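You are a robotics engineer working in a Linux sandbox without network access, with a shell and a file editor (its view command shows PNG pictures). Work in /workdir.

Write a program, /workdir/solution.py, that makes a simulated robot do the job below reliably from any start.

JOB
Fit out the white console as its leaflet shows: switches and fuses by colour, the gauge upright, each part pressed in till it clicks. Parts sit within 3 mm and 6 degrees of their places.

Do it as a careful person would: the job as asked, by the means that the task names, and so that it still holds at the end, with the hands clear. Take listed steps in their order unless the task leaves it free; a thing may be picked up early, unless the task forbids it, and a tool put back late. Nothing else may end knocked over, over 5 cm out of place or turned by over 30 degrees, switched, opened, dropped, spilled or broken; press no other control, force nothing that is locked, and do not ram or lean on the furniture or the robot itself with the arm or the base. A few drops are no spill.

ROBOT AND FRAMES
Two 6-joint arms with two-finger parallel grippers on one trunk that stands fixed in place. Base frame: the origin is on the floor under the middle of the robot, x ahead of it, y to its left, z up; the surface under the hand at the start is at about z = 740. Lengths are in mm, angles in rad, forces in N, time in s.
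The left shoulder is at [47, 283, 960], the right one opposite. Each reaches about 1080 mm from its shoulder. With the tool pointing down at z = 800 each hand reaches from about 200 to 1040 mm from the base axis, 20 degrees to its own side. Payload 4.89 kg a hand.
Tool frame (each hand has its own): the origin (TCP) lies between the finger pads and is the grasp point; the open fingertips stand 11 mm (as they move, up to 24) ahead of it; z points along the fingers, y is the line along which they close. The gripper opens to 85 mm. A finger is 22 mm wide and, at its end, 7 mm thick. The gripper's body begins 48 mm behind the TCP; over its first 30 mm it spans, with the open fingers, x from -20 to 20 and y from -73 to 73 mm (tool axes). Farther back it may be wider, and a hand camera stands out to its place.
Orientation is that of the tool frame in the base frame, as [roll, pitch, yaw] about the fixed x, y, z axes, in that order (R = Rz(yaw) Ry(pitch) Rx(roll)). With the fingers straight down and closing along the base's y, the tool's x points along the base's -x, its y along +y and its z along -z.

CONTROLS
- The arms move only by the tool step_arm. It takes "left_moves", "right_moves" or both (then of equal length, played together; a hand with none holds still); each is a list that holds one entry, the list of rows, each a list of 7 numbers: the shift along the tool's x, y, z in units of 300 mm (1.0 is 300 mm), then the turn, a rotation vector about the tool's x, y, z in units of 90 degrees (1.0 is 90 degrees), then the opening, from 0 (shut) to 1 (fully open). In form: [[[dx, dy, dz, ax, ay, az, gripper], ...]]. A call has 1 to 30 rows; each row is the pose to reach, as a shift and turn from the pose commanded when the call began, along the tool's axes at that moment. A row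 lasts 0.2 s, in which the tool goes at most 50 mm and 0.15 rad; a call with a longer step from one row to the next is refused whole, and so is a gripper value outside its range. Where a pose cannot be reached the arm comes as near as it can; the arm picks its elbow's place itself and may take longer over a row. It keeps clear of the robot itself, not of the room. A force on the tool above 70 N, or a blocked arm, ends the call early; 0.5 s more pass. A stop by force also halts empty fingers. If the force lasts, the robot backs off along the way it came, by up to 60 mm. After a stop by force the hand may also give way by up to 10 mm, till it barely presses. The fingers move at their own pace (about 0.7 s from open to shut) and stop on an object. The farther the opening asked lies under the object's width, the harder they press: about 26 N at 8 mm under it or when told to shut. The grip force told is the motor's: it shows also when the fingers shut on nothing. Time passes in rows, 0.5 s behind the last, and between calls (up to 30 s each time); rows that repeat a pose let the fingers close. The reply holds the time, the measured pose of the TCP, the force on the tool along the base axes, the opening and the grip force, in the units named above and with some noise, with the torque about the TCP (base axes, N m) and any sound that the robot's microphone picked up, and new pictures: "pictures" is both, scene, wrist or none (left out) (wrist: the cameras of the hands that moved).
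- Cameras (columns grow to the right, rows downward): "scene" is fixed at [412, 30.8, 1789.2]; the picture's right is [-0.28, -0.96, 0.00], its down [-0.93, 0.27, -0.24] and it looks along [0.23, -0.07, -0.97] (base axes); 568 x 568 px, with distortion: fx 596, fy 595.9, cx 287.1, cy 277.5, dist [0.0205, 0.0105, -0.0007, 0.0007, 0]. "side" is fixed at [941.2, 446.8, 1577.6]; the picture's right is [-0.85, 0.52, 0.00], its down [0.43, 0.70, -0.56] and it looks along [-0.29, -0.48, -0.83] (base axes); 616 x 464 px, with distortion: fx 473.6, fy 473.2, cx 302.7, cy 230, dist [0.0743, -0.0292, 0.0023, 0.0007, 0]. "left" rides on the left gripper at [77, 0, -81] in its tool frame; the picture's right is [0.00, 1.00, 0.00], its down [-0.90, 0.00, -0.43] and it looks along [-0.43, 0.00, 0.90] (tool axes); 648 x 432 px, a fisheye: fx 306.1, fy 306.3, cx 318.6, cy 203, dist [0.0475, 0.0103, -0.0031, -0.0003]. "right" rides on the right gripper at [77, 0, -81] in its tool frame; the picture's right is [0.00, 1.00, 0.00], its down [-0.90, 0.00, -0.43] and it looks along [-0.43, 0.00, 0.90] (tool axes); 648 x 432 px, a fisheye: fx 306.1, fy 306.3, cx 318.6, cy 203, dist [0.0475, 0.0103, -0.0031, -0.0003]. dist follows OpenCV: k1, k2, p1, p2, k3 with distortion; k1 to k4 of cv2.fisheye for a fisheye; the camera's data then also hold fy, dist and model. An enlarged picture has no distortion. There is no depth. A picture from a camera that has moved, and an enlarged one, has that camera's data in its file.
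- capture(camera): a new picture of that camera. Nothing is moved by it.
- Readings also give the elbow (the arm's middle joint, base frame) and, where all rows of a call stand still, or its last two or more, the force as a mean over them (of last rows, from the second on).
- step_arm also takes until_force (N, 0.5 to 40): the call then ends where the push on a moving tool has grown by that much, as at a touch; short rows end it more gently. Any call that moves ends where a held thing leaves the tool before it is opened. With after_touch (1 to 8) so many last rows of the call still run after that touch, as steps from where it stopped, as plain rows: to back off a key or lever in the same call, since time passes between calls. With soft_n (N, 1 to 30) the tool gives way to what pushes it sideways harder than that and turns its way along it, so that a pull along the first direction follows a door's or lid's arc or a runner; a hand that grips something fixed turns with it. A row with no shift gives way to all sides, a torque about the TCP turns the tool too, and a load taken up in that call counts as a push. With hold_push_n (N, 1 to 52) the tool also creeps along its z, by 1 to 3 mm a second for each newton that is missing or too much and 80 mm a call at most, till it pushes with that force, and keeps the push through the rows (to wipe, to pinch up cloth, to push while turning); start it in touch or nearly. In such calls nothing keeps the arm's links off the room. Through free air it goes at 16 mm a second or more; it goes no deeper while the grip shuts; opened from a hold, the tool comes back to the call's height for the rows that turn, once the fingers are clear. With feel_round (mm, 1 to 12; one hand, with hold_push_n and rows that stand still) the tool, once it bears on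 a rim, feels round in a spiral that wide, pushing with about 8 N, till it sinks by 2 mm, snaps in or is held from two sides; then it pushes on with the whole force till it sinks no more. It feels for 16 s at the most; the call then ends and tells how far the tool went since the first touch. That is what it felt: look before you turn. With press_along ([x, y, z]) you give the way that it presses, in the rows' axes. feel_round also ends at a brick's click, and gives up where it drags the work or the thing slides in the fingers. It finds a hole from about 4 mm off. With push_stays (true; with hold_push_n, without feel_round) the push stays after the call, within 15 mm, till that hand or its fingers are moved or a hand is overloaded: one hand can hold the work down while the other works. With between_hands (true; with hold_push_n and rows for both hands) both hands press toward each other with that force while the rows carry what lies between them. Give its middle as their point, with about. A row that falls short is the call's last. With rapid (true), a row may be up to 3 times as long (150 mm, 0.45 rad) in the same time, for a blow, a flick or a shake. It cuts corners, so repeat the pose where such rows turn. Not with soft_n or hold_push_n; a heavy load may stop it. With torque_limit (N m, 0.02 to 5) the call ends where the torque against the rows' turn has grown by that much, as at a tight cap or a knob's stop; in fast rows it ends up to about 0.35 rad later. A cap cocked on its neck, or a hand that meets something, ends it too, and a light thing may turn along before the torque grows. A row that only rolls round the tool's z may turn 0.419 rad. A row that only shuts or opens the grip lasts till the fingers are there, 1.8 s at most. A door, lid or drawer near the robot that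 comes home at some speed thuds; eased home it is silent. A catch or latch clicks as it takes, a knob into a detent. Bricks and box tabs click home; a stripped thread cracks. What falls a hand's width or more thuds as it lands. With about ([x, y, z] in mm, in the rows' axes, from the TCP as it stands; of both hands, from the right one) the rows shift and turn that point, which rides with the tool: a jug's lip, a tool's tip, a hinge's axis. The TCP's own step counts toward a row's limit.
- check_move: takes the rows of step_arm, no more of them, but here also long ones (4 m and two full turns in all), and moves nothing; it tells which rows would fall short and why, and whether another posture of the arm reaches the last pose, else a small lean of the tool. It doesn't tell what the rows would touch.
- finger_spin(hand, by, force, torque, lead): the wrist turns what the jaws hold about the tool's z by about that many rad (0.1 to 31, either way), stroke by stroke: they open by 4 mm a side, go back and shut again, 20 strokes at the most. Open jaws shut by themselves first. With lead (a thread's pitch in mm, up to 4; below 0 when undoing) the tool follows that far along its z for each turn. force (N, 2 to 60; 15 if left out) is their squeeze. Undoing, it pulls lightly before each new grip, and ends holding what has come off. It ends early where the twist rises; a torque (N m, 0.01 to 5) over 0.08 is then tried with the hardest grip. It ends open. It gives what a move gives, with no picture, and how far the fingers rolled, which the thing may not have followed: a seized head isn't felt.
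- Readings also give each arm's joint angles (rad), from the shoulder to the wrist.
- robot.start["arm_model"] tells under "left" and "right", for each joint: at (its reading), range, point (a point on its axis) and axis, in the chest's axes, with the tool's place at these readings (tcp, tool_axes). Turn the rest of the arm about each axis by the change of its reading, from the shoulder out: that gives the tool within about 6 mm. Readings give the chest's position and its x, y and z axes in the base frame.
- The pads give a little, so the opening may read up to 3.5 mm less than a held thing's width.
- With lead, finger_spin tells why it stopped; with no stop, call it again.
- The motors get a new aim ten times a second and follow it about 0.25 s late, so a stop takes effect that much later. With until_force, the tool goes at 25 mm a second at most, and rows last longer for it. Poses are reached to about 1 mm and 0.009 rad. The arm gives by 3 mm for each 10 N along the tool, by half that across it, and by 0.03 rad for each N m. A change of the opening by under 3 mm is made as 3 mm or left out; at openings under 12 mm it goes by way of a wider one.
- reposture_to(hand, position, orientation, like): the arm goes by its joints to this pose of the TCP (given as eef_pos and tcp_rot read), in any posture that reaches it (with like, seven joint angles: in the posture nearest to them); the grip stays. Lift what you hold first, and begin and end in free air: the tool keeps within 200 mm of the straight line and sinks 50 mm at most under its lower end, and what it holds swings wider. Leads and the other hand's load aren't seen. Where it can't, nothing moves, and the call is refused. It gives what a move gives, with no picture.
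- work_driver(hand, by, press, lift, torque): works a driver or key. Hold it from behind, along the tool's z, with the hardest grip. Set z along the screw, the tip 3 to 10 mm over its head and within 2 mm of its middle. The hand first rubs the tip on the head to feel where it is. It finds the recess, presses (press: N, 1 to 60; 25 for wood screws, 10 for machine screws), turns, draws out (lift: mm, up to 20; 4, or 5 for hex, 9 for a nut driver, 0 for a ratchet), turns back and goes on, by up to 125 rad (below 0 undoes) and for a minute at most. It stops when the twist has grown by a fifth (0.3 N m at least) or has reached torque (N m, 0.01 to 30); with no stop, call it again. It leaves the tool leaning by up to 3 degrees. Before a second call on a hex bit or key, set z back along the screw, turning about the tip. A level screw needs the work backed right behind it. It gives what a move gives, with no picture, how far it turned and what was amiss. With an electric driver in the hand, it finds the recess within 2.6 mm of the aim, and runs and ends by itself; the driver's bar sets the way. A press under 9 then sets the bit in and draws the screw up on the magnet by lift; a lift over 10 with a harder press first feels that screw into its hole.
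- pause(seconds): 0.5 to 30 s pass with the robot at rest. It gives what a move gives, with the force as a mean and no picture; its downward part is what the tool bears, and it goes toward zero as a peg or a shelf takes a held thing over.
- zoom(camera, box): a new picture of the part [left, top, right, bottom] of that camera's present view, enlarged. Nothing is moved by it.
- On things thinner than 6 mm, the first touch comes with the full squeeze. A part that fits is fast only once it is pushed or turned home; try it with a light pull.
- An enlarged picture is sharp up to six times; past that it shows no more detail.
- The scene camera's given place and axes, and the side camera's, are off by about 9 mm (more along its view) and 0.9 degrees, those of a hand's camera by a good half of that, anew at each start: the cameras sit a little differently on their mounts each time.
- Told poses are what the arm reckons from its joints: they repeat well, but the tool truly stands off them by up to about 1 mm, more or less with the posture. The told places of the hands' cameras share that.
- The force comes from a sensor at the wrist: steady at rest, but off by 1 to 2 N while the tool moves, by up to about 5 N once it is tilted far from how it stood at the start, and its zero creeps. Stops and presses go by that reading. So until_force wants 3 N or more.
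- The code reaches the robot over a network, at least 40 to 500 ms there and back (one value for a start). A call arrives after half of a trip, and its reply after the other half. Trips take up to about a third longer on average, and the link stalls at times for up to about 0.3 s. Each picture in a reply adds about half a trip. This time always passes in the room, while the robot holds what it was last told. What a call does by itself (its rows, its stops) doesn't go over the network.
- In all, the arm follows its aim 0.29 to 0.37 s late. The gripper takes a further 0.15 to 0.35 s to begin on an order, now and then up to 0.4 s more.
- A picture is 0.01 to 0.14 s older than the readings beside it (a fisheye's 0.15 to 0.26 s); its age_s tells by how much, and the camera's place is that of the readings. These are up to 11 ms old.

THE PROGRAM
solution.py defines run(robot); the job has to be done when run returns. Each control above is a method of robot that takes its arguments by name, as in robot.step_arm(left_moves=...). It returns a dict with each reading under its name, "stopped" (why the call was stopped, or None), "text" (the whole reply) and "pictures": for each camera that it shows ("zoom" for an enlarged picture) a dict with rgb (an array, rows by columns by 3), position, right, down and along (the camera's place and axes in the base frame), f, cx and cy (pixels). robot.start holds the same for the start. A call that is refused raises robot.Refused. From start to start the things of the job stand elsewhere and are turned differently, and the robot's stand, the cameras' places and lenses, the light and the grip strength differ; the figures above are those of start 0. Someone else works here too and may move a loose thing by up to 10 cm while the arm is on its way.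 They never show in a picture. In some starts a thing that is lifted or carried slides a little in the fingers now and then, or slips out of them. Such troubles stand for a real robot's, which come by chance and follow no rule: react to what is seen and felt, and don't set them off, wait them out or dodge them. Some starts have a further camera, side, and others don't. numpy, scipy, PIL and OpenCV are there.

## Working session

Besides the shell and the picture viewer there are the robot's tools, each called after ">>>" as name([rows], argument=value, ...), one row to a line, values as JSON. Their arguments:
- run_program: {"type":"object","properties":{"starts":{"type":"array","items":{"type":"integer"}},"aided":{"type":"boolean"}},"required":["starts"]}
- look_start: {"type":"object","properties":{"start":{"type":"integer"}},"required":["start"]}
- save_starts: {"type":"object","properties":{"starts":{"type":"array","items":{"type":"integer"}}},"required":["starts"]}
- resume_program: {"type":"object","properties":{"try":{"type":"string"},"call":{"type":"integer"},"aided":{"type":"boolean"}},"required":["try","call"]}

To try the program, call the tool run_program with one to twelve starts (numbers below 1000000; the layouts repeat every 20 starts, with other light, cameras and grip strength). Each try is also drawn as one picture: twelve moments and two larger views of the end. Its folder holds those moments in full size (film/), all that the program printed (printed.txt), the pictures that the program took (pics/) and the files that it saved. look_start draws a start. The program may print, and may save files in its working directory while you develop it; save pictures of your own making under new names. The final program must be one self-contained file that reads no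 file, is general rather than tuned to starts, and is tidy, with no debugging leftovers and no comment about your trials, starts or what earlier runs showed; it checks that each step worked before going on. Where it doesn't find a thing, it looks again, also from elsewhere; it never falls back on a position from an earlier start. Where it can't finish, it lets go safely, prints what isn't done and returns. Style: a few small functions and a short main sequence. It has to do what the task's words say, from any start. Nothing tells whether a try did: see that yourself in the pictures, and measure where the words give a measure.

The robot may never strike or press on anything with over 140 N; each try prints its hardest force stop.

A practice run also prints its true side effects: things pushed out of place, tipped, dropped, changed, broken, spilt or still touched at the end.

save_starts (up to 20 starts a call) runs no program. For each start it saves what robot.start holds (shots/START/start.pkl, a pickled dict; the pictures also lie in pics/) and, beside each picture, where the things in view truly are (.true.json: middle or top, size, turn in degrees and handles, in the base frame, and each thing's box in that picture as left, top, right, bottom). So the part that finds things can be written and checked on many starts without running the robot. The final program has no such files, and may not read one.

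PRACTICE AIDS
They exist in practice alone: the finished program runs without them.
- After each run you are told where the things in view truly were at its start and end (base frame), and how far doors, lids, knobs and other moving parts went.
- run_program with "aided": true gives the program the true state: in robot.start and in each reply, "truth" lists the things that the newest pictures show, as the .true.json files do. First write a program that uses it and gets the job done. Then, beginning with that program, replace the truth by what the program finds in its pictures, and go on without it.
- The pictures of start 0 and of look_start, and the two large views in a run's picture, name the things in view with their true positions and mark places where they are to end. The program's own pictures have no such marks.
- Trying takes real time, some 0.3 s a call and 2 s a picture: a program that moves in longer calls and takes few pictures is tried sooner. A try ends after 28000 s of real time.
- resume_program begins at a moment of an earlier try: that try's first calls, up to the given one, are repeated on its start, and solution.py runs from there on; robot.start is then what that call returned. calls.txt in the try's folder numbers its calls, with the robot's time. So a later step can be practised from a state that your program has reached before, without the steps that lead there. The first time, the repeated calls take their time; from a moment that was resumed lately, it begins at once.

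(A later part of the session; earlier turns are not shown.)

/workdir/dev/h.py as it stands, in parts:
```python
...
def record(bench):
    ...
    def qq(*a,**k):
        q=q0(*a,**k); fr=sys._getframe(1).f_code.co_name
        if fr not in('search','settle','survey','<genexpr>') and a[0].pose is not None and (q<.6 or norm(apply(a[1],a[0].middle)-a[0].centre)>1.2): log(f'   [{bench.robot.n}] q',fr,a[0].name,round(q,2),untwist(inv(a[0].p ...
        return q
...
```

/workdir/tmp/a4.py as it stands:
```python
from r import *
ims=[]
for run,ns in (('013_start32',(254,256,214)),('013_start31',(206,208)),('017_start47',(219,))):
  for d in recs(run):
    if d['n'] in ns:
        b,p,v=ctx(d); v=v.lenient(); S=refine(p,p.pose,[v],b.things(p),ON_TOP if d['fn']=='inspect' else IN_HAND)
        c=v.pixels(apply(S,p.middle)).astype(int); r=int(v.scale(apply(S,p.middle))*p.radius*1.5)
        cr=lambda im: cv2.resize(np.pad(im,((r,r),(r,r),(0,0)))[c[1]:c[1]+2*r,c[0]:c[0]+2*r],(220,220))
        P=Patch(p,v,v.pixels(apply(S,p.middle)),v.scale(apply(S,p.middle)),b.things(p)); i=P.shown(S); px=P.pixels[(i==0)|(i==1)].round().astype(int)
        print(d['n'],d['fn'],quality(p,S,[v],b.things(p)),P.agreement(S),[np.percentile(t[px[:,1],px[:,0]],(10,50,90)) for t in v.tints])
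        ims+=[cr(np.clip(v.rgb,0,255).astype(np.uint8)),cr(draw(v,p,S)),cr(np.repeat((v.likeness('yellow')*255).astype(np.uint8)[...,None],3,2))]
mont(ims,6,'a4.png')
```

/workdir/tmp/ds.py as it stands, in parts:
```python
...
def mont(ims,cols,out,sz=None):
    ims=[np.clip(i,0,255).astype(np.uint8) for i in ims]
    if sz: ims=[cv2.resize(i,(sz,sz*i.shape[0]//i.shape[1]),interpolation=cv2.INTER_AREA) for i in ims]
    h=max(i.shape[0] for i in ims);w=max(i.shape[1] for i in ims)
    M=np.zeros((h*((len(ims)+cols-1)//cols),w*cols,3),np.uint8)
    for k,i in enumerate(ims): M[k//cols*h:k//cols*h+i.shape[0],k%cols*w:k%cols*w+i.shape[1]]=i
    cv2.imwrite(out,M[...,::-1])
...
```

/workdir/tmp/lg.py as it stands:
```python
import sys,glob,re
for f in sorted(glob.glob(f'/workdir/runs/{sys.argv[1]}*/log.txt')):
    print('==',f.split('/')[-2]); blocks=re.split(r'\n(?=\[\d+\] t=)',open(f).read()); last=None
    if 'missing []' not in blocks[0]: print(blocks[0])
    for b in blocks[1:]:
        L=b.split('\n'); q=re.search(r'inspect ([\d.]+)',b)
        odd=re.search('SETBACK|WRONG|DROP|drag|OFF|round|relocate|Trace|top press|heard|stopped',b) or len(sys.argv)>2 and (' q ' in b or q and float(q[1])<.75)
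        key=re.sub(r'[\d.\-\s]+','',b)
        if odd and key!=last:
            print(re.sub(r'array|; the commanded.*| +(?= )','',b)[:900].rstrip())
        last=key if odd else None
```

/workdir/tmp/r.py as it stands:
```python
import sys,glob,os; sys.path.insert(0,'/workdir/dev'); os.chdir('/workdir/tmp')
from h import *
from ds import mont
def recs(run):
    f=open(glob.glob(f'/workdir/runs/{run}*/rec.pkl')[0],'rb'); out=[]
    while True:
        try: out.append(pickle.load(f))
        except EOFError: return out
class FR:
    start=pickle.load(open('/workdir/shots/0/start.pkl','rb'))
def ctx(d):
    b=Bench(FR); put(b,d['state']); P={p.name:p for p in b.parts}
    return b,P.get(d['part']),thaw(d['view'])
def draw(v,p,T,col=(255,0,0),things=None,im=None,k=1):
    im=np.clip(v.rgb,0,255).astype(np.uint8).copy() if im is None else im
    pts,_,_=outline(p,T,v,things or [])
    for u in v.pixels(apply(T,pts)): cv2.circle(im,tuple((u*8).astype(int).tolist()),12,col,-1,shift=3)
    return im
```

>>> run_program(starts=[49,50,53,56,57,59], aided=true)

```text
start 49: the program ran to its end; ended at 1316 s after 607 calls; force stops 0; side effects: none; picture: runs/019_start49/film.png
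truly, at the start (base frame, mm): green rocker switch middle [632.0, 302.0, 752.0], turned -103.0 degrees; white rocker switch middle [346.0, 243.0, 752.0], turned -140.0 degrees; red rocker switch middle [509.0, 334.0, 757.0], turned -106.0 degrees; blue rocker switch middle [415.0, 315.0, 752.0], turned 58.0 degrees; yellow rocker switch middle [545.0, 493.0, 752.0], turned -23.0 degrees; red fuse middle [743.0, 473.0, 744.0], turned -35.0 degrees; purple fuse middle [645.0, 364.0, 742.0], turned -79.0 degrees; blue fuse middle [710.0, 405.0, 762.0], turned -90.0 degrees; yellow fuse middle [619.0, 473.0, 742.0], turned 27.0 degrees; green fuse middle [785.0, 317.0, 742.0], turned -136.0 degrees; volt gauge middle [695.0, -80.0, 755.0], turned -11.0 degrees; black power outlet middle [794.0, -58.0, 756.0], turned 167.0 degrees; blue dust cap middle [472.0, 115.0, 750.0], turned 11.0 degrees; orange horn button middle [595.0, -243.0, 757.0], turned 78.0 degrees; grey battery switch middle [572.0, -99.0, 763.0], turned 171.0 degrees; red battery key middle [828.0, -132.0, 748.0], turned 143.0 degrees
truly, at the end (base frame, mm): green rocker switch middle [584.0, 234.0, 777.0], turned -90.0 degrees; white rocker switch middle [584.0, 197.0, 777.0], turned 90.0 degrees; red rocker switch middle [584.0, 160.0, 777.0], turned 90.0 degrees; blue rocker switch middle [584.0, 123.0, 777.0], turned -90.0 degrees; yellow rocker switch middle [583.0, 86.0, 777.0], turned -90.0 degrees; red fuse middle [639.0, 234.0, 779.0], turned 90.0 degrees; purple fuse middle [639.0, 197.0, 779.0], turned 90.0 degrees; blue fuse middle [639.0, 160.0, 779.0], turned 90.0 degrees; yellow fuse middle [639.0, 123.0, 779.0], turned 90.0 degrees; green fuse middle [638.0, 86.0, 779.0], turned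 90.0 degrees; volt gauge middle [687.0, 225.0, 776.0], turned -90.0 degrees; black power outlet middle [687.0, 160.0, 776.0], turned -179.0 degrees; blue dust cap middle [687.0, 160.0, 794.0], turned 9.0 degrees; orange horn button middle [687.0, 95.0, 778.0], turned 110.0 degrees; grey battery switch middle [622.0, 33.0, 782.0], turned -175.0 degrees; red battery key middle [622.0, 33.0, 810.0], turned 90.0 degrees
yellow fuse: it has slipped out of the fingers
blue rocker: it has slipped out of the fingers
blue rocker: it is not where it was seen
white gauge: the fingers stopped at 0.0 mm instead of 37.0 mm
white gauge: it is not where it was seen
All parts are fitted.
796

start 50: the program ran to its end; ended at 1134 s after 507 calls; force stops 0; side effects: none; picture: runs/019_start50/film.png
truly, at the start (base frame, mm): green rocker switch middle [619.0, 269.0, 757.0], turned -92.0 degrees; white rocker switch middle [467.0, 275.0, 752.0], turned -100.0 degrees; red rocker switch middle [628.0, 349.0, 752.0], turned -63.0 degrees; blue rocker switch middle [555.0, 280.0, 757.0], turned -101.0 degrees; yellow rocker switch middle [582.0, 434.0, 752.0], turned -49.0 degrees; red fuse middle [710.0, 395.0, 762.0], turned -90.0 degrees; purple fuse middle [771.0, 264.0, 742.0], turned 31.0 degrees; blue fuse middle [760.0, 336.0, 742.0], turned 155.0 degrees; yellow fuse middle [814.0, 348.0, 742.0], turned -70.0 degrees; green fuse middle [778.0, 211.0, 742.0], turned -21.0 degrees; volt gauge middle [665.0, -263.0, 755.0], turned -80.0 degrees; black power outlet middle [700.0, -174.0, 756.0], turned -165.0 degrees; blue dust cap middle [536.0, -294.0, 750.0], turned -160.0 degrees; orange horn button middle [785.0, 118.0, 757.0], turned -166.0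 degrees; grey battery switch middle [809.0, -222.0, 763.0], turned 145.0 degrees; red battery key middle [490.0, -75.0, 748.0], turned 103.0 degrees
truly, at the end (base frame, mm): green rocker switch middle [583.0, 183.0, 777.0], turned 90.0 degrees; white rocker switch middle [583.0, 146.0, 777.0], turned -90.0 degrees; red rocker switch middle [583.0, 109.0, 777.0], turned -90.0 degrees; blue rocker switch middle [584.0, 72.0, 777.0], turned 90.0 degrees; yellow rocker switch middle [584.0, 35.0, 777.0], turned -90.0 degrees; red fuse middle [638.0, 183.0, 779.0], turned 90.0 degrees; purple fuse middle [638.0, 147.0, 779.0], turned 90.0 degrees; blue fuse middle [638.0, 109.0, 779.0], turned -90.0 degrees; yellow fuse middle [639.0, 73.0, 779.0], turned 90.0 degrees; green fuse middle [639.0, 36.0, 779.0], turned 90.0 degrees; volt gauge middle [686.0, 175.0, 776.0], turned -90.0 degrees; black power outlet middle [686.0, 110.0, 776.0], turned -151.0 degrees; blue dust cap middle [686.0, 110.0, 794.0], turned -130.0 degrees; orange horn button middle [687.0, 45.0, 778.0], turned -167.0 degrees; grey battery switch middle [623.0, -18.0, 782.0], turned 174.0 degrees; red battery key middle [623.0, -18.0, 810.0], turned 90.0 degrees
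yellow fuse: it has slipped out of the fingers
yellow fuse: it has shifted in the fingers
All parts are fitted.
714

start 53: the program ran to its end; ended at 1356 s after 565 calls; force stops 0; side effects: none; picture: runs/019_start53/film.png
truly, at the start (base frame, mm): green rocker switch middle [686.0, 201.0, 757.0], turned -74.0 degrees; white rocker switch middle [464.0, 93.0, 757.0], turned -99.0 degrees; red rocker switch middle [607.0, 200.0, 752.0], turned 7.0 degrees; blue rocker switch middle [434.0, 183.0, 752.0], turned -144.0 degrees; yellow rocker switch middle [516.0, 176.0, 752.0], turned -2.0 degrees; red fuse middle [797.0, 281.0, 742.0], turned -100.0 degrees; purple fuse middle [833.0, 131.0, 742.0], turned -46.0 degrees; blue fuse middle [648.0, 266.0, 742.0], turned 155.0 degrees; yellow fuse middle [844.0, 272.0, 742.0], turned 128.0 degrees; green fuse middle [859.0, 196.0, 742.0], turned -57.0 degrees; volt gauge middle [728.0, -250.0, 755.0], turned -76.0 degrees; black power outlet middle [841.0, -27.0, 756.0], turned 119.0 degrees; blue dust cap middle [524.0, 104.0, 750.0], turned 108.0 degrees; orange horn button middle [836.0, -141.0, 757.0], turned 49.0 degrees; grey battery switch middle [716.0, -410.0, 763.0], turned -127.0 degrees; red battery key middle [526.0, -84.0, 748.0], turned 107.0 degrees
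truly, at the end (base frame, mm): green rocker switch middle [634.0, 84.0, 777.0], turned -90.0 degrees; white rocker switch middle [634.0, 47.0, 777.0], turned -90.0 degrees; red rocker switch middle [634.0, 10.0, 777.0], turned -90.0 degrees; blue rocker switch middle [634.0, -27.0, 777.0], turned -90.0 degrees; yellow rocker switch middle [634.0, -64.0, 777.0], turned -90.0 degrees; red fuse middle [689.0, 84.0, 779.0], turned 90.0 degrees; purple fuse middle [689.0, 47.0, 779.0], turned 90.0 degrees; blue fuse middle [689.0, 10.0, 779.0], turned 90.0 degrees; yellow fuse middle [689.0, -27.0, 779.0], turned 90.0 degrees; green fuse middle [689.0, -64.0, 779.0], turned 90.0 degrees; volt gauge middle [737.0, 75.0, 776.0], turned -90.0 degrees; black power outlet middle [737.0, 10.0, 776.0], turned 130.0 degrees; blue dust cap middle [737.0, 10.0, 794.0], turned 112.0 degrees; orange horn button middle [737.0, -55.0, 778.0], turned 53.0 degrees; grey battery switch middle [673.0, -117.0, 782.0], turned -94.0 degrees; red battery key middle [673.0, -117.0, 810.0], turned 90.0 degrees
green rocker: it has slipped out of the fingers
green rocker: it is not where it was seen
yellow rocker: it is not where it was seen
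All parts are fitted.
753

start 56: the program ran to its end; ended at 1266 s after 622 calls; force stops 0; side effects: none; picture: runs/019_start56/film.png
truly, at the start (base frame, mm): green rocker switch middle [689.0, 264.0, 752.0], turned 30.0 degrees; white rocker switch middle [554.0, 279.0, 757.0], turned -123.0 degrees; red rocker switch middle [668.0, 358.0, 757.0], turned -63.0 degrees; blue rocker switch middle [461.0, 307.0, 757.0], turned -96.0 degrees; yellow rocker switch middle [637.0, 443.0, 752.0], turned 137.0 degrees; red fuse middle [818.0, 453.0, 742.0], turned 60.0 degrees; purple fuse middle [836.0, 235.0, 742.0], turned 155.0 degrees; blue fuse middle [837.0, 304.0, 742.0], turned -58.0 degrees; yellow fuse middle [824.0, 367.0, 742.0], turned -32.0 degrees; green fuse middle [720.0, 353.0, 742.0], turned 46.0 degrees; volt gauge middle [837.0, -11.0, 755.0], turned 173.0 degrees; black power outlet middle [624.0, -136.0, 756.0], turned -74.0 degrees; blue dust cap middle [389.0, -108.0, 750.0], turned -57.0 degrees; orange horn button middle [781.0, -101.0, 757.0], turned -6.0 degrees; grey battery switch middle [850.0, -199.0, 763.0], turned -129.0 degrees; red battery key middle [601.0, -219.0, 748.0], turned 98.0 degrees
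truly, at the end (base frame, mm): green rocker switch middle [634.0, 184.0, 777.0], turned -89.0 degrees; white rocker switch middle [634.0, 147.0, 777.0], turned 90.0 degrees; red rocker switch middle [634.0, 110.0, 777.0], turned -90.0 degrees; blue rocker switch middle [634.0, 73.0, 777.0], turned 90.0 degrees; yellow rocker switch middle [635.0, 36.0, 777.0], turned -89.0 degrees; red fuse middle [689.0, 185.0, 779.0], turned -89.0 degrees; purple fuse middle [689.0, 148.0, 779.0], turned 90.0 degrees; blue fuse middle [689.0, 111.0, 779.0], turned 90.0 degrees; yellow fuse middle [689.0, 74.0, 779.0], turned 90.0 degrees; green fuse middle [690.0, 37.0, 779.0], turned 90.0 degrees; volt gauge middle [737.0, 176.0, 776.0], turned -89.0 degrees; black power outlet middle [737.0, 111.0, 776.0], turned -64.0 degrees; blue dust cap middle [737.0, 111.0, 794.0], turned -54.0 degrees; orange horn button middle [737.0, 46.0, 778.0], turned 27.0 degrees; grey battery switch middle [674.0, -17.0, 782.0], turned -100.0 degrees; red battery key middle [674.0, -17.0, 810.0], turned 90.0 degrees
red fuse: it has slipped out of the fingers
red fuse: it has slipped out of the fingers
red fuse: it is not where it was seen
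yellow fuse: it has slipped out of the fingers
orange horn button: it has slipped out of the fingers
orange horn button: it is not where it was seen
orange horn button: it has slipped out of the fingers
All parts are fitted.
781

start 57: the program ran to its end; ended at 1091 s after 491 calls; force stops 0; side effects: none; picture: runs/019_start57/film.png
truly, at the start (base frame, mm): green rocker switch middle [636.0, 186.0, 752.0], turned -176.0 degrees; white rocker switch middle [539.0, 144.0, 752.0], turned -135.0 degrees; red rocker switch middle [652.0, 254.0, 757.0], turned -85.0 degrees; blue rocker switch middle [561.0, 232.0, 752.0], turned 15.0 degrees; yellow rocker switch middle [591.0, 302.0, 752.0], turned -78.0 degrees; red fuse middle [773.0, 317.0, 762.0], turned -94.0 degrees; purple fuse middle [698.0, 175.0, 742.0], turned 28.0 degrees; blue fuse middle [824.0, 251.0, 742.0], turned -7.0 degrees; yellow fuse middle [744.0, 315.0, 745.0], turned -90.0 degrees; green fuse middle [705.0, 262.0, 742.0], turned -68.0 degrees; volt gauge middle [659.0, -237.0, 755.0], turned 27.0 degrees; black power outlet middle [492.0, 7.0, 756.0], turned 35.0 degrees; blue dust cap middle [808.0, -152.0, 750.0], turned 42.0 degrees; orange horn button middle [499.0, -149.0, 757.0], turned 40.0 degrees; grey battery switch middle [897.0, -317.0, 763.0], turned -13.0 degrees; red battery key middle [504.0, -342.0, 748.0], turned -179.0 degrees
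truly, at the end (base frame, mm): green rocker switch middle [633.0, 84.0, 777.0], turned -90.0 degrees; white rocker switch middle [634.0, 47.0, 777.0], turned -89.0 degrees; red rocker switch middle [634.0, 10.0, 777.0], turned -90.0 degrees; blue rocker switch middle [634.0, -27.0, 777.0], turned -90.0 degrees; yellow rocker switch middle [634.0, -64.0, 777.0], turned -90.0 degrees; red fuse middle [688.0, 84.0, 779.0], turned 90.0 degrees; purple fuse middle [689.0, 47.0, 779.0], turned 90.0 degrees; blue fuse middle [689.0, 10.0, 779.0], turned 90.0 degrees; yellow fuse middle [689.0, -27.0, 779.0], turned 90.0 degrees; green fuse middle [689.0, -64.0, 779.0], turned 90.0 degrees; volt gauge middle [737.0, 75.0, 776.0], turned -90.0 degrees; black power outlet middle [737.0, 10.0, 776.0], turned 55.0 degrees; blue dust cap middle [737.0, 10.0, 794.0], turned 69.0 degrees; orange horn button middle [737.0, -55.0, 778.0], turned 32.0 degrees; grey battery switch middle [674.0, -117.0, 782.0], turned -29.0 degrees; red battery key middle [674.0, -117.0, 810.0], turned -90.0 degrees
red key: it has slipped out of the fingers
All parts are fitted.
675

start 59: the program ran to its end; ended at 1724 s after 683 calls; force stops 0; side effects: none; picture: runs/019_start59/film.png
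truly, at the start (base frame, mm): green rocker switch middle [628.0, 275.0, 752.0], turned -68.0 degrees; white rocker switch middle [444.0, 209.0, 752.0], turned -63.0 degrees; red rocker switch middle [648.0, 351.0, 752.0], turned 19.0 degrees; blue rocker switch middle [527.0, 317.0, 752.0], turned -68.0 degrees; yellow rocker switch middle [500.0, 417.0, 752.0], turned 56.0 degrees; red fuse middle [587.0, 419.0, 742.0], turned -36.0 degrees; purple fuse middle [745.0, 259.0, 742.0], turned -152.0 degrees; blue fuse middle [710.0, 355.0, 762.0], turned -90.0 degrees; yellow fuse middle [793.0, 349.0, 742.0], turned 95.0 degrees; green fuse middle [761.0, 331.0, 742.0], turned -130.0 degrees; volt gauge middle [678.0, -156.0, 755.0], turned -115.0 degrees; black power outlet middle [543.0, -183.0, 756.0], turned 14.0 degrees; blue dust cap middle [459.0, -70.0, 750.0], turned -34.0 degrees; orange horn button middle [506.0, -276.0, 757.0], turned 88.0 degrees; grey battery switch middle [866.0, -245.0, 763.0], turned -73.0 degrees; red battery key middle [406.0, -181.0, 748.0], turned -43.0 degrees
truly, at the end (base frame, mm): green rocker switch middle [583.0, 184.0, 777.0], turned -90.0 degrees; white rocker switch middle [583.0, 147.0, 777.0], turned -90.0 degrees; red rocker switch middle [584.0, 110.0, 777.0], turned -90.0 degrees; blue rocker switch middle [584.0, 73.0, 777.0], turned -90.0 degrees; yellow rocker switch middle [584.0, 36.0, 777.0], turned 90.0 degrees; red fuse middle [638.0, 184.0, 779.0], turned 90.0 degrees; purple fuse middle [638.0, 147.0, 779.0], turned 90.0 degrees; blue fuse middle [639.0, 110.0, 779.0], turned 90.0 degrees; yellow fuse middle [639.0, 73.0, 779.0], turned 90.0 degrees; green fuse middle [639.0, 36.0, 779.0], turned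 90.0 degrees; volt gauge middle [686.0, 175.0, 776.0], turned -90.0 degrees; black power outlet middle [687.0, 110.0, 776.0], turned 30.0 degrees; blue dust cap middle [687.0, 110.0, 794.0], turned -34.0 degrees; orange horn button middle [687.0, 45.0, 778.0], turned 107.0 degrees; grey battery switch middle [623.0, -17.0, 782.0], turned -45.0 degrees; red battery key middle [623.0, -17.0, 810.0], turned 90.0 degrees
purple fuse: the fingers stopped at 0.0 mm instead of 19.0 mm
purple fuse: it is not where it was seen
white rocker: it has slipped out of the fingers
white rocker: it has slipped out of the fingers
white rocker: it is not where it was seen
yellow rocker: it has slipped out of the fingers
yellow rocker: it is not where it was seen
yellow rocker: it has slipped out of the fingers
red key: it has slipped out of the fingers
All parts are fitted.
903
```

```bash
cd /workdir && python tmp/lg.py 019 | grep -v "^ first stop\|^ press\|^ inspect 0.[89]" | cut -c1-150 | head -150; cd tmp; cat > a8.py <<'E'
from r import *
R=recs('019_start56'); ims=[]
for d in R:
    if d['fn']=='insert' and d['load'] in('red key','grey battery switch','yellow rocker') or d['fn']=='inspect' and d['part']=='red rocker': ims.append(ctx(d)[2].rgb)
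mont(ims[:6],3,'a8.png',500)
E
python a8.py; ls /workdir/tmp/*leaf* /workdir/*.png 2>/dev/null
```

```text
== 019_start49
[49] t=104.5 red fuse ('upright', ([742.4 , 468.62, 749.6 ]))
 [54] q worth red fuse 0.53 [ 1.4 2.82 -0. 0. 0. 0.08]
 [54] q worth red fuse 0.64 [ 1.59 2.6 -2.27 0.22 -0.05 -0. ]
 [54] q worth red fuse 0.76 [ 1.71 -4.51 -7.35 0.14 -2.09 -2.2 ]
 [54] q worth red fuse 0.93 [ 1.8 -4.41 -5.61 -0.31 1.75 2.52]
 [54] q worth red fuse 0.76 [ 1.71 -4.51 -7.35 0.14 -2.09 -2.2 ]
 [54] q worth red fuse 0.93 [ 1.8 -4.41 -5.61 -0.31 1.75 2.52]
 [54] q worth red fuse 0.47 [ 4.74 2.81 0. 0. 0. -0.18]
 [54] q worth red fuse 0.65 [ 1.11 2.08 -3.56 0.26 0.02 -0.04]
 [54] q worth red fuse 0.48 [ 0.86 1.46 0. -0.01 1.57 0.01]
 [54] q worth red fuse 0.46 [ 1.54 3.05 3.55 -0.05 1.57 -0.01]
 drag lying left [ 0. 0. -1.] [43.47 11.65 0. ]
[60] t=157.2 red fuse ('lying', ([787.41, 484.73, 743.99]))
 [64] q worth red fuse 0.01 [ 2.32 1.1 -1.65 0. -0.01 -0. ]
 [64] q worth red fuse 0.97 [-8.14 -6.96 9.05 0.3 -0.03 0.2 ]
 [64] q worth red fuse 0.97 [-8.14 -6.96 9.05 0.3 -0.03 0.2 ]
 [64] q worth red fuse 0.39 [-13.55 -3.52 18.26 -0.52 1.64 2.44]
 [64] q worth red fuse 0.65 [ -7.54 -10.61 14.18 0.36 -2.71 -1.45]
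 [64] q worth red fuse 0.5 [-8.73 -2.42 18.1 1.62 -0.95 -1.27]
 [64] q worth red fuse 0.56 [-8.88 -1.99 17.64 1.48 -1. -1.19]
 relocate lying left 19.0 6.4 [ 0. 0. -1.]
[110] t=259.8 purple fuse ('lying', ([645.77, 363.36, 742.26]))
 [114] q worth purple fuse 0.66 [-1.96 7.31 0.78 0.01 0.08 -1.57]
 [114] q worth purple fuse 0.84 [-3.28 5.18 0.63 0.03 0.04 -2.06]
 relocate lying left 19.0 7.3 [ 0. 0. -1.]
[175] t=397.0 yellow fuse ('lying', ([620.01, 471.83, 742.26]))
 [179] q worth yellow fuse 0.98 [-0.43 0.06 -1.18 0. -0.01 -0. ]
 [179] q worth yellow fuse 0.98 [-0.43 0.06 -1.18 0. -0.01 -0. ]
 [179] q worth yellow fuse 0.98 [-0.43 0.06 -1.18 0. -0.01 -0. ]
 [179] q worth yellow fuse 0.54 [ 0.22 7.5 -2.75 -1.52 -0.01 -0.01]
 [179] q worth yellow fuse 0.54 [ 1.41 13.98 -7.15 -1.4 0.05 -0.18]
 [179] q worth yellow fuse 0.58 [-0.22 7.43 -1.35 1.62 -0.01 0.01]
 [179] q worth yellow fuse 0.63 [ 0.01 7.31 1.52 1.92 -0.09 -0.03]
 DROP yellow fuse [499.9, -39.4, 833.1]
 SETBACK 198 it has slipped out of the fingers
[232] t=511.5 green fuse ('lying', ([785. , 316.08, 742.26]))
 [236] q worth green fuse 0.55 [ 0.3 6.94 7.97 1.3 -1.24 -1.22]
 [236] q worth green fuse 0.36 [-4.7 6.9 8.62 -0.35 1.97 2.08]
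 [236] q worth green fuse 0.65 [ 0.32 -2.67 6.11 0.1 -2.93 -1.09]
 relocate lying left 19.0 6.3 [ 0. -0. -1.]
[279] t=610.6 green rocker ('lying', ([632.01, 301.68, 752.02]))
 [283] q worth green rocker 0.33 [-8.15 6.5 1.85 -0.14 0.08 1.59]
 [283] q worth green rocker 0.49 [-7.69 7.03 -0.96 0.09 0.17 1.62]
 relocate lying left 34.4 5.1 [ 0. 0. -1.]
[293] t=644.0 green rocker ('lying', ([428.92, 3.6 , 752.24]))
 [297] q worth green rocker 0.35 [-7.95 -6.73 1.32 -0. -0.05 1.57]
 [297] q worth green rocker 0.52 [ 1.22 -8.06 1.61 -0.04 -0.07 1.53]
 [297] q worth green rocker 0.3 [-9.04 -5.39 -8.79 -0.01 -0.05 1.57]
 [297] q worth green rocker 0.49 [ 2.07 -7.13 -3.66 0.03 -0.03 1.58]
 OFF insert tool xyz [-1.1 -0.35 4.69] tilt 1.8
 [316] q check_hold green rocker 0.95 [ 0.34 0.05 -3.56 -0. 0.02 -0. ]
[371] t=812.5 blue rocker ('lying', ([415.88, 314.42, 752.02]))
 [375] q worth blue rocker 0.32 [-8.2 5.94 1.31 -0.04 -0.01 1.57]
 [375] q worth blue rocker 0.58 [ 5.68 3.55 0.15 -0.01 -0. 1.31]
 DROP blue rocker [446.8, 62.6, 822.1]
 SETBACK 381 it has slipped out of the fingers
[385] t=841.7 blue rocker ('lying', ([445.02, 47.01, 758.44]))
 [389] q worth blue rocker 0.0 [-0.06 0.55 -0.17 0.02 -0. -0.01]
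 inspect 0.0 2
 WRONG 389 False true [411.0, 180.0, 752.0] 84 -64.0
 SETBACK 389 it is not where it was seen
[431] t=938.7 yellow rocker ('lying', ([544.48, 491.9 , 752.02]))
 [437] q worth yellow rocker 0.32 [-8.02 -7.11 3.04 -0. -0.05 1.57]
 [437] q worth yellow rocker 0.59 [ 7. -9.61 -4.2 0.24 0.13 1.5 ]
 OFF hand_over tool xyz [-0.5 0.26 2.06] tilt 4.9
 [446] q check_hold yellow rocker 0.76 [ 1.93 0.02 -0.29 -0. -0.01 0. ]
 [451] q hand_over yellow rocker 0.98 [0.56 0.41 0.99 0. 0.09 0. ]
[465] t=1021.2 white gauge ('upright', ([694.06, -79.44, 755.7 ]))
 [469] q worth white gauge 0.39 [ 0.9 -0.09 0. -0. -0. 1.27]
 [469] q worth white gauge 0.42 [-0.31 0.46 -0.78 0.03 0.33 1.09]
 [469] q worth white gauge 0.38 [3.98 0.43 1.3 0.47 1.64 2.09]
 [469] q worth white gauge 0.44 [ 3.63 0.07 -2.79 0.38 1.78 2.04]
 [469] q worth white gauge 0.29 [ 0.96 -2.37 0. 3.14 0.08 0. ]
 [469] q worth white gauge 0.41 [ 0.76 2.27 10.53 -2.66 0.01 -0.01]
 SETBACK 473 the fingers stopped at 0.0 mm instead of 37.0 mm
[478] t=1048.6 white gauge ('upright', ([694.85, -79.67, 755.7 ]))
 [482] q worth white gauge 0.0 [ 0. -0. -0. -0. -0. -0.]
 inspect 0.0 2
 WRONG 482 False true [720.0, -176.0, 755.0] 0 -5.0
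 SETBACK 482 it is not where it was seen
== 019_start50
[47] t=99.6 red fuse ('upright', ([710.08, 394.17, 762.42]))
 [51] q worth red fuse 0.55 [ 0.74 0.28 8. 0. -0. 0.01]
 [51] q worth red fuse 0.98 [ 0.98 -0.96 0.95 -0.12 -0.01 0.01]
 [51] q worth red fuse 0.65 [ 1.02 -0.71 8. -3.14 -0.03 -0. ]
 [51] q worth red fuse 0.64 [ 0.82 -0.43 10.3 -3.09 -0.02 -0.03]
 OFF insert tool xyz [ 0.27 -1.15 1.02] tilt 3.9
[64] t=160.7 purple fuse ('lying', ([771.82, 263.78, 743.15]))
 [68] q worth purple fuse 0.54 [-0.8 7.42 -1.2 -1.02 1.09 -1.26]
 [68] q worth purple fuse 0.54 [-0.21 10.38 -1.86 -1.08 1.13 -1.23]
 [68] q worth purple fuse 0.53 [ 0.85 7.39 -0.7 -1.52 -0.01 -0.01]
 [68] q worth purple fuse 0.85 [-0.71 -0.95 0.32 -0.75 0.05 -0.21]
 OFF insert tool xyz [-0.95 -0.29 1.31] tilt 2.8
[127] t=289.1 yellow fuse ('lying', ([814.51, 347.41, 743.15]))
 [132] q worth yellow fuse 0.4 [-7.19 7.02 6.35 -0.31 2. 2.1 ]
 [132] q worth yellow fuse 0.59 [-0.23 -0.16 6.22 0.59 -2.81 -1.01]
 [132] q worth yellow fuse 0.48 [-1.03 6.98 7.2 1.53 -1.47 -1.05]
 [132] q worth yellow fuse 0.53 [-0.33 8.72 6.22 1.09 -1.35 -1.08]
 [143] q hand_over yellow fuse 0.97 [-0.3 1.33 0.09 -0.01 0. 0. ]
 DROP yellow fuse [639.5, 73.8, 833.3]
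 SETBACK 150 it has slipped out of the fingers
[154] t=352.9 yellow fuse ('upright', ([639.48, 73.04, 790.66]))
 [159] q worth yellow fuse 0.24 [ 0.41 -0.93 0. -0. -0. -0.01]
 [159] q worth yellow fuse 0.42 [ 1.22 -4.35 1.15 -0.38 0.21 0.02]
 [159] q worth yellow fuse 0.78 [33.2 16.19 -8.19 -0. -0. -0.31]
 [159] q worth yellow fuse 0.74 [ 34.16 15.9 -11.17 0.01 -0.11 -0.39]
 [159] q worth yellow fuse 0.66 [33.24 15.91 -0.19 3.09 -0.55 0. ]
 [159] q worth yellow fuse 0.6 [35.93 17.19 -0.19 -0. -0. -0.33]
 [159] q worth yellow fuse 0.79 [33.71 16.39 -6.94 0.03 -0.06 -0.32]
 [159] q worth yellow fuse 0.78 [33.15 16.1 -8.19 -0. -0. -0.3 ]
 [159] q worth yellow fuse 0.14 [ -0.29 0.69 -10.45 -0. -0. -2.82]
 [159] q worth yellow fuse 0.0 [ -1.28 0.82 -21.8 0.08 0.01 -2.95]
 [159] q worth yellow fuse 0.13 [ 0.96 0.9 -2.65 -0. -0. -3.14]
 [159] q worth yellow fuse 0.34 [ 0.75 -2.75 0.55 0.06 -0.31 -3.12]
 inspect 0.55 2
 relocate upset left 1
[171] t=391.8 yellow fuse ('lying', ([430. , 113.44, 756.98]))
 [175] q worth yellow fuse 0.01 [ 3.07 0.18 -2.82 0. 0.04 0. ]
 [175] q worth yellow fuse 0.01 [-1.44 10.19 -4.97 -0.21 0.03 0.01]
 [175] q worth yellow fuse 0.94 [ -3.55 15.05 -17.31 0.04 -0.19 3.13]
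 [175] q worth yellow fuse 0.94 [ -3.55 15.05 -17.31 0.04 -0.19 3.13]
 [175] q worth yellow fuse 0.41 [ 3.97 7.24 -11.14 1.62 0.27 -0.26]
 [175] q worth yellow fuse 0.65 [ -3.6 16.32 -11.32 2.33 0.17 0.01]
 [175] q worth yellow fuse 0.49 [ -2.56 7.25 -10.99 1.55 1.48 1.05]
 [175] q worth yellow fuse 0.56 [ -3.93 9.22 -12.42 1.44 1.21 1.47]
 [188] q hand_over yellow fuse 0.96 [-0.22 1. 0.81 -0.01 0. 0. ]
 [196] q check_hold yellow fuse 0.29 [ 0.08 0.02 -0.37 0. 0. -0. ]
 SETBACK 196 it has shifted in the fingers
[204] t=462.3 yellow fuse ('upright', ([429.61, 13.08, 751.14]))
 [208] q worth yellow fuse 0.38 [ 0.89 0.93 -0.63 -3.14 -0. 0. ]
 [208] q worth yellow fuse 0.64 [-0.03 0.47 7.8 3.09 0. 0.01]
 [208] q worth yellow fuse 0.35 [ 1.6 1.85 -0.63 -3.11 0.41 0. ]
 [208] q worth yellow fuse 0.64 [-0.03 0.47 7.81 3.09 0. 0.01]
 OFF insert tool xyz [-0.36 0.35 1.1 ] tilt 2.9
 [214] q check_hold yellow fuse 0.32 [ 0.13 0. -0.03 -0. 0. 0. ]
[220] t=495.1 green fuse ('lying', ([778.31, 209.82, 743.15]))
 [225] q worth green fuse 0.36 [-8.23 7.38 -0.37 -1.51 0.22 0.24]
 [225] q worth green fuse 0.5 [-2.07 7.46 -1.96 0.56 -0.48 -1.52]
 [225] q worth green fuse 0.51 [-1.23 7.57 -0.11 0.58 -0.57 -1.7 ]
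 [236] q hand_over green fuse 0.94 [-1.12 1.12 0.46 0.01 -0. 0. ]
 OFF insert tool xyz [-0.51 -0.49 1.23] tilt 2.8
== 019_start53
[50] t=118.9 red fuse ('lying', ([797.01, 281.39, 741.75]))
 [54] q worth red fuse 0.5 [ 0.16 6.85 9.68 -0.17 -2.08 -2.19]
 [54] q worth red fuse 0.76 [-0.14 -0.03 6.75 0.04 2.52 1.85]
 [54] q worth red fuse 0.61 [-0.06 6.96 7.6 0.01 2.28 -2.16]
 [54] q worth red fuse 0.78 [ 0.19 5.72 4.03 -0.05 -1.77 2.51]
 relocate lying left 19.0 6.0 [ 0. -0. -1.]
[224] t=555.0 green rocker ('upright', ([686.95, 200.73, 756.7 ]))
```

View /workdir/tmp/a8.png

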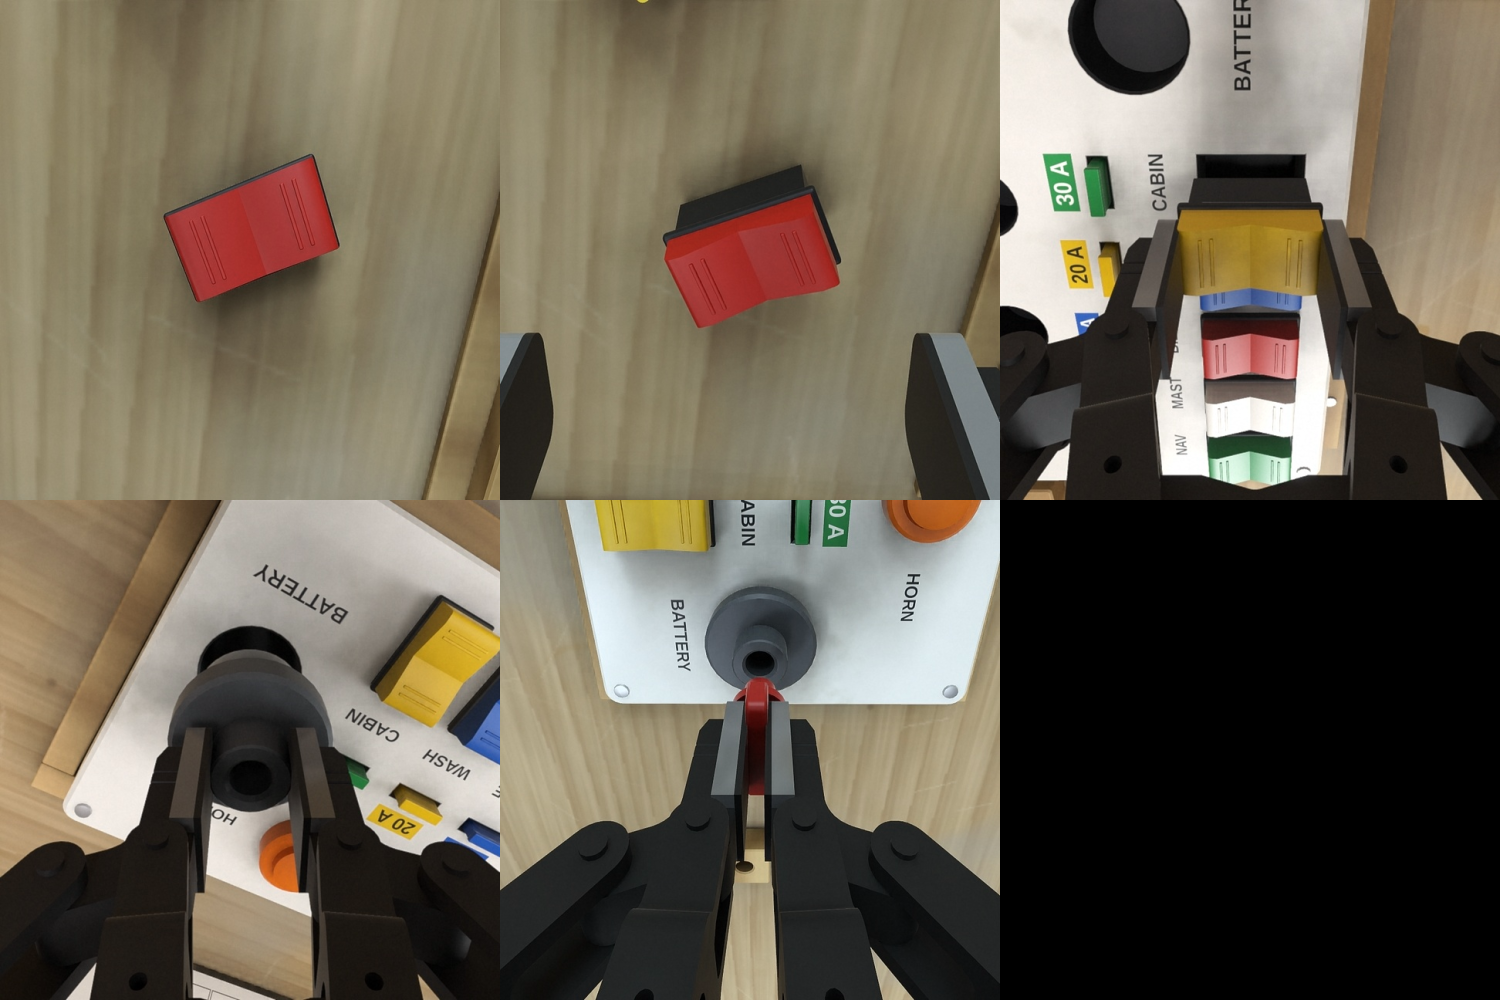

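```bash
cd /workdir/tmp && sed -i "s/('search','settle','survey','<genexpr>')/('search','settle','survey','worth','<genexpr>')/" ../dev/h.py && sed -i "s/blocks=re.split(r'\\\\n(?=\\\\\[\\\\d+\\\\\] t=)',open(f).read())/blocks=re.split(r'\\\\n(?=\\\\[\\\\d+\\\\] t=)',re.sub(r'.* q worth.*\\\\n','',open(f).read()))/" lg.py && python lg.py 019_start50 | cut -c1-150;  python ins.py 019_start50:159 019_start50:208; sed -i "s/for run,ns in .*/for run,ns in (('019_start50',(196,214)),('013_start32',(214,)),('013_start35',(100,))):/" a4.py; python a4.py; python - <<'E'
import cv2,numpy as np
a=cv2.imread('/workdir/tmp/ins.png');b=cv2.imread('/workdir/tmp/a4.png');b=cv2.resize(b,(1280,b.shape[0]*1280//b.shape[1]))
cv2.imwrite('/workdir/tmp/v.png',np.vstack([a,b]))
E
```

```text
== 019_start50
[47] t=99.6 red fuse ('upright', ([710.08, 394.17, 762.42]))
 inspect 0.94 2
 OFF insert tool xyz [ 0.27 -1.15 1.02] tilt 3.9
 first stop [ 0.48 -0.23 7.91] [ 0.3 0. -1.1]
 press [ 0.58 -0.73 -1.09] [-5.8 -0.8 24.8] True
[64] t=160.7 purple fuse ('lying', ([771.82, 263.78, 743.15]))
 inspect 0.94 2
 OFF insert tool xyz [-0.95 -0.29 1.31] tilt 2.8
 first stop [-0.11 0.47 9.01] [-0.5 -0.3 2.1]
 press [ 0.49 0.17 -0.99] [-2.5 -3.9 25. ] True
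[127] t=289.1 yellow fuse ('lying', ([814.51, 347.41, 743.15]))
 inspect 0.93 2
 [143] q hand_over yellow fuse 0.97 [-0.3 1.33 0.09 -0.01 0. 0. ]
 DROP yellow fuse [639.5, 73.8, 833.3]
 SETBACK 150 it has slipped out of the fingers
[154] t=352.9 yellow fuse ('upright', ([639.48, 73.04, 790.66]))
 inspect 0.55 2
 relocate upset left 19.0 5.0 [ 0.38 -0.14 -0.91]
[171] t=391.8 yellow fuse ('lying', ([430. , 113.44, 756.98]))
 inspect 0.94 2
 [188] q hand_over yellow fuse 0.96 [-0.22 1. 0.81 -0.01 0. 0. ]
 [196] q check_hold yellow fuse 0.29 [ 0.08 0.02 -0.37 0. 0. -0. ]
 SETBACK 196 it has shifted in the fingers
[204] t=462.3 yellow fuse ('upright', ([429.61, 13.08, 751.14]))
 inspect 0.82 2
 OFF insert tool xyz [-0.36 0.35 1.1 ] tilt 2.9
 [214] q check_hold yellow fuse 0.32 [ 0.13 0. -0.03 -0. 0. 0. ]
 first stop [-0.43 0.54 7.86] [-0.6 -0.1 -0.9]
 press [ 0.17 0.64 -0.24] [-4.3 -4.1 22.7] True
[220] t=495.1 green fuse ('lying', ([778.31, 209.82, 743.15]))
 inspect 0.96 2
 [236] q hand_over green fuse 0.94 [-1.12 1.12 0.46 0.01 -0. 0. ]
 OFF insert tool xyz [-0.51 -0.49 1.23] tilt 2.8
 first stop [-0.17 0.25 8.09] [-1. 0. -0.4]
 press [ 0.53 -0.25 -0.91] [-5. -4.1 23.3] True
truth ([623.0, 106.0, 789.0], 180, -109.0)
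  found 0.7 [623.27 106.34 782.48] 0
  found 0.63 [623.54 106.16 790.48] 180
  found 0.63 [622.21 108.5  790.48] 0
  found 0.57 [623.41 105.95 782.48] 0
  found 0.47 [623.86 105.69 790.48] 0
  found 0.44 [623.01 106.55 790.48] 180
  found 0.39 [621.78 106.82 790.48] 90
  found 0.3 [620.92 104.2  783.13] 87
  settle 0.31 [643.79  73.99 791.91] 25
  settle 0.0 [623.42 106.14 782.48] 0
  settle 0.56 [623.46 106.28 790.48] 180
  settle 0.56 [622.23 108.85 790.48] 0
  settle 0.0 [623.42 106.14 782.48] 0
truth ([430.0, 13.0, 749.0], 0, 30.0)
  found 0.97 [429.65  13.2  750.5 ] 0
  found 0.69 [429.55  13.32 750.5 ] 0
  found 0.65 [429.27  13.85 750.5 ] 180
  found 0.53 [430.41  17.9  750.5 ] 180
  found 0.31 [435.06  17.23 750.5 ] 90
  settle 0.8 [429.59  13.04 751.14] 0
  settle 0.8 [429.57  13.23 750.5 ] 0
  settle 0.8 [429.57  13.23 750.5 ] 0
  settle 0.54 [429.32  13.51 759.1 ] 176
  settle 0.54 [429.32  13.51 759.1 ] 176
196 insert 0.31200609460482087 (np.float32(69.8726), np.int64(205)) [array([37.85, 39.86, 42.08]), array([0.37, 0.49, 0.85]), array([0.43, 0.76, 1.06])]
214 insert 0.32733337762924913 (np.float32(75.980675), np.int64(210)) [array([37.89, 39.96, 42.05]), array([0.35, 0.49, 0.84]), array([0.53, 0.78, 1.16])]
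214 insert 0.42945741246025143 (np.float32(99.40231), np.int64(202)) [array([37.78, 41.12, 43.68]), array([0.41, 0.51, 0.8 ]), array([0.46, 0.7 , 1.23])]
100 insert 0.4849800668790148 (np.float32(115.07453), np.int64(194)) [array([39.72, 41.3 , 43.01]), array([0.42, 0.54, 0.76]), array([0.56, 0.73, 0.98])]
```

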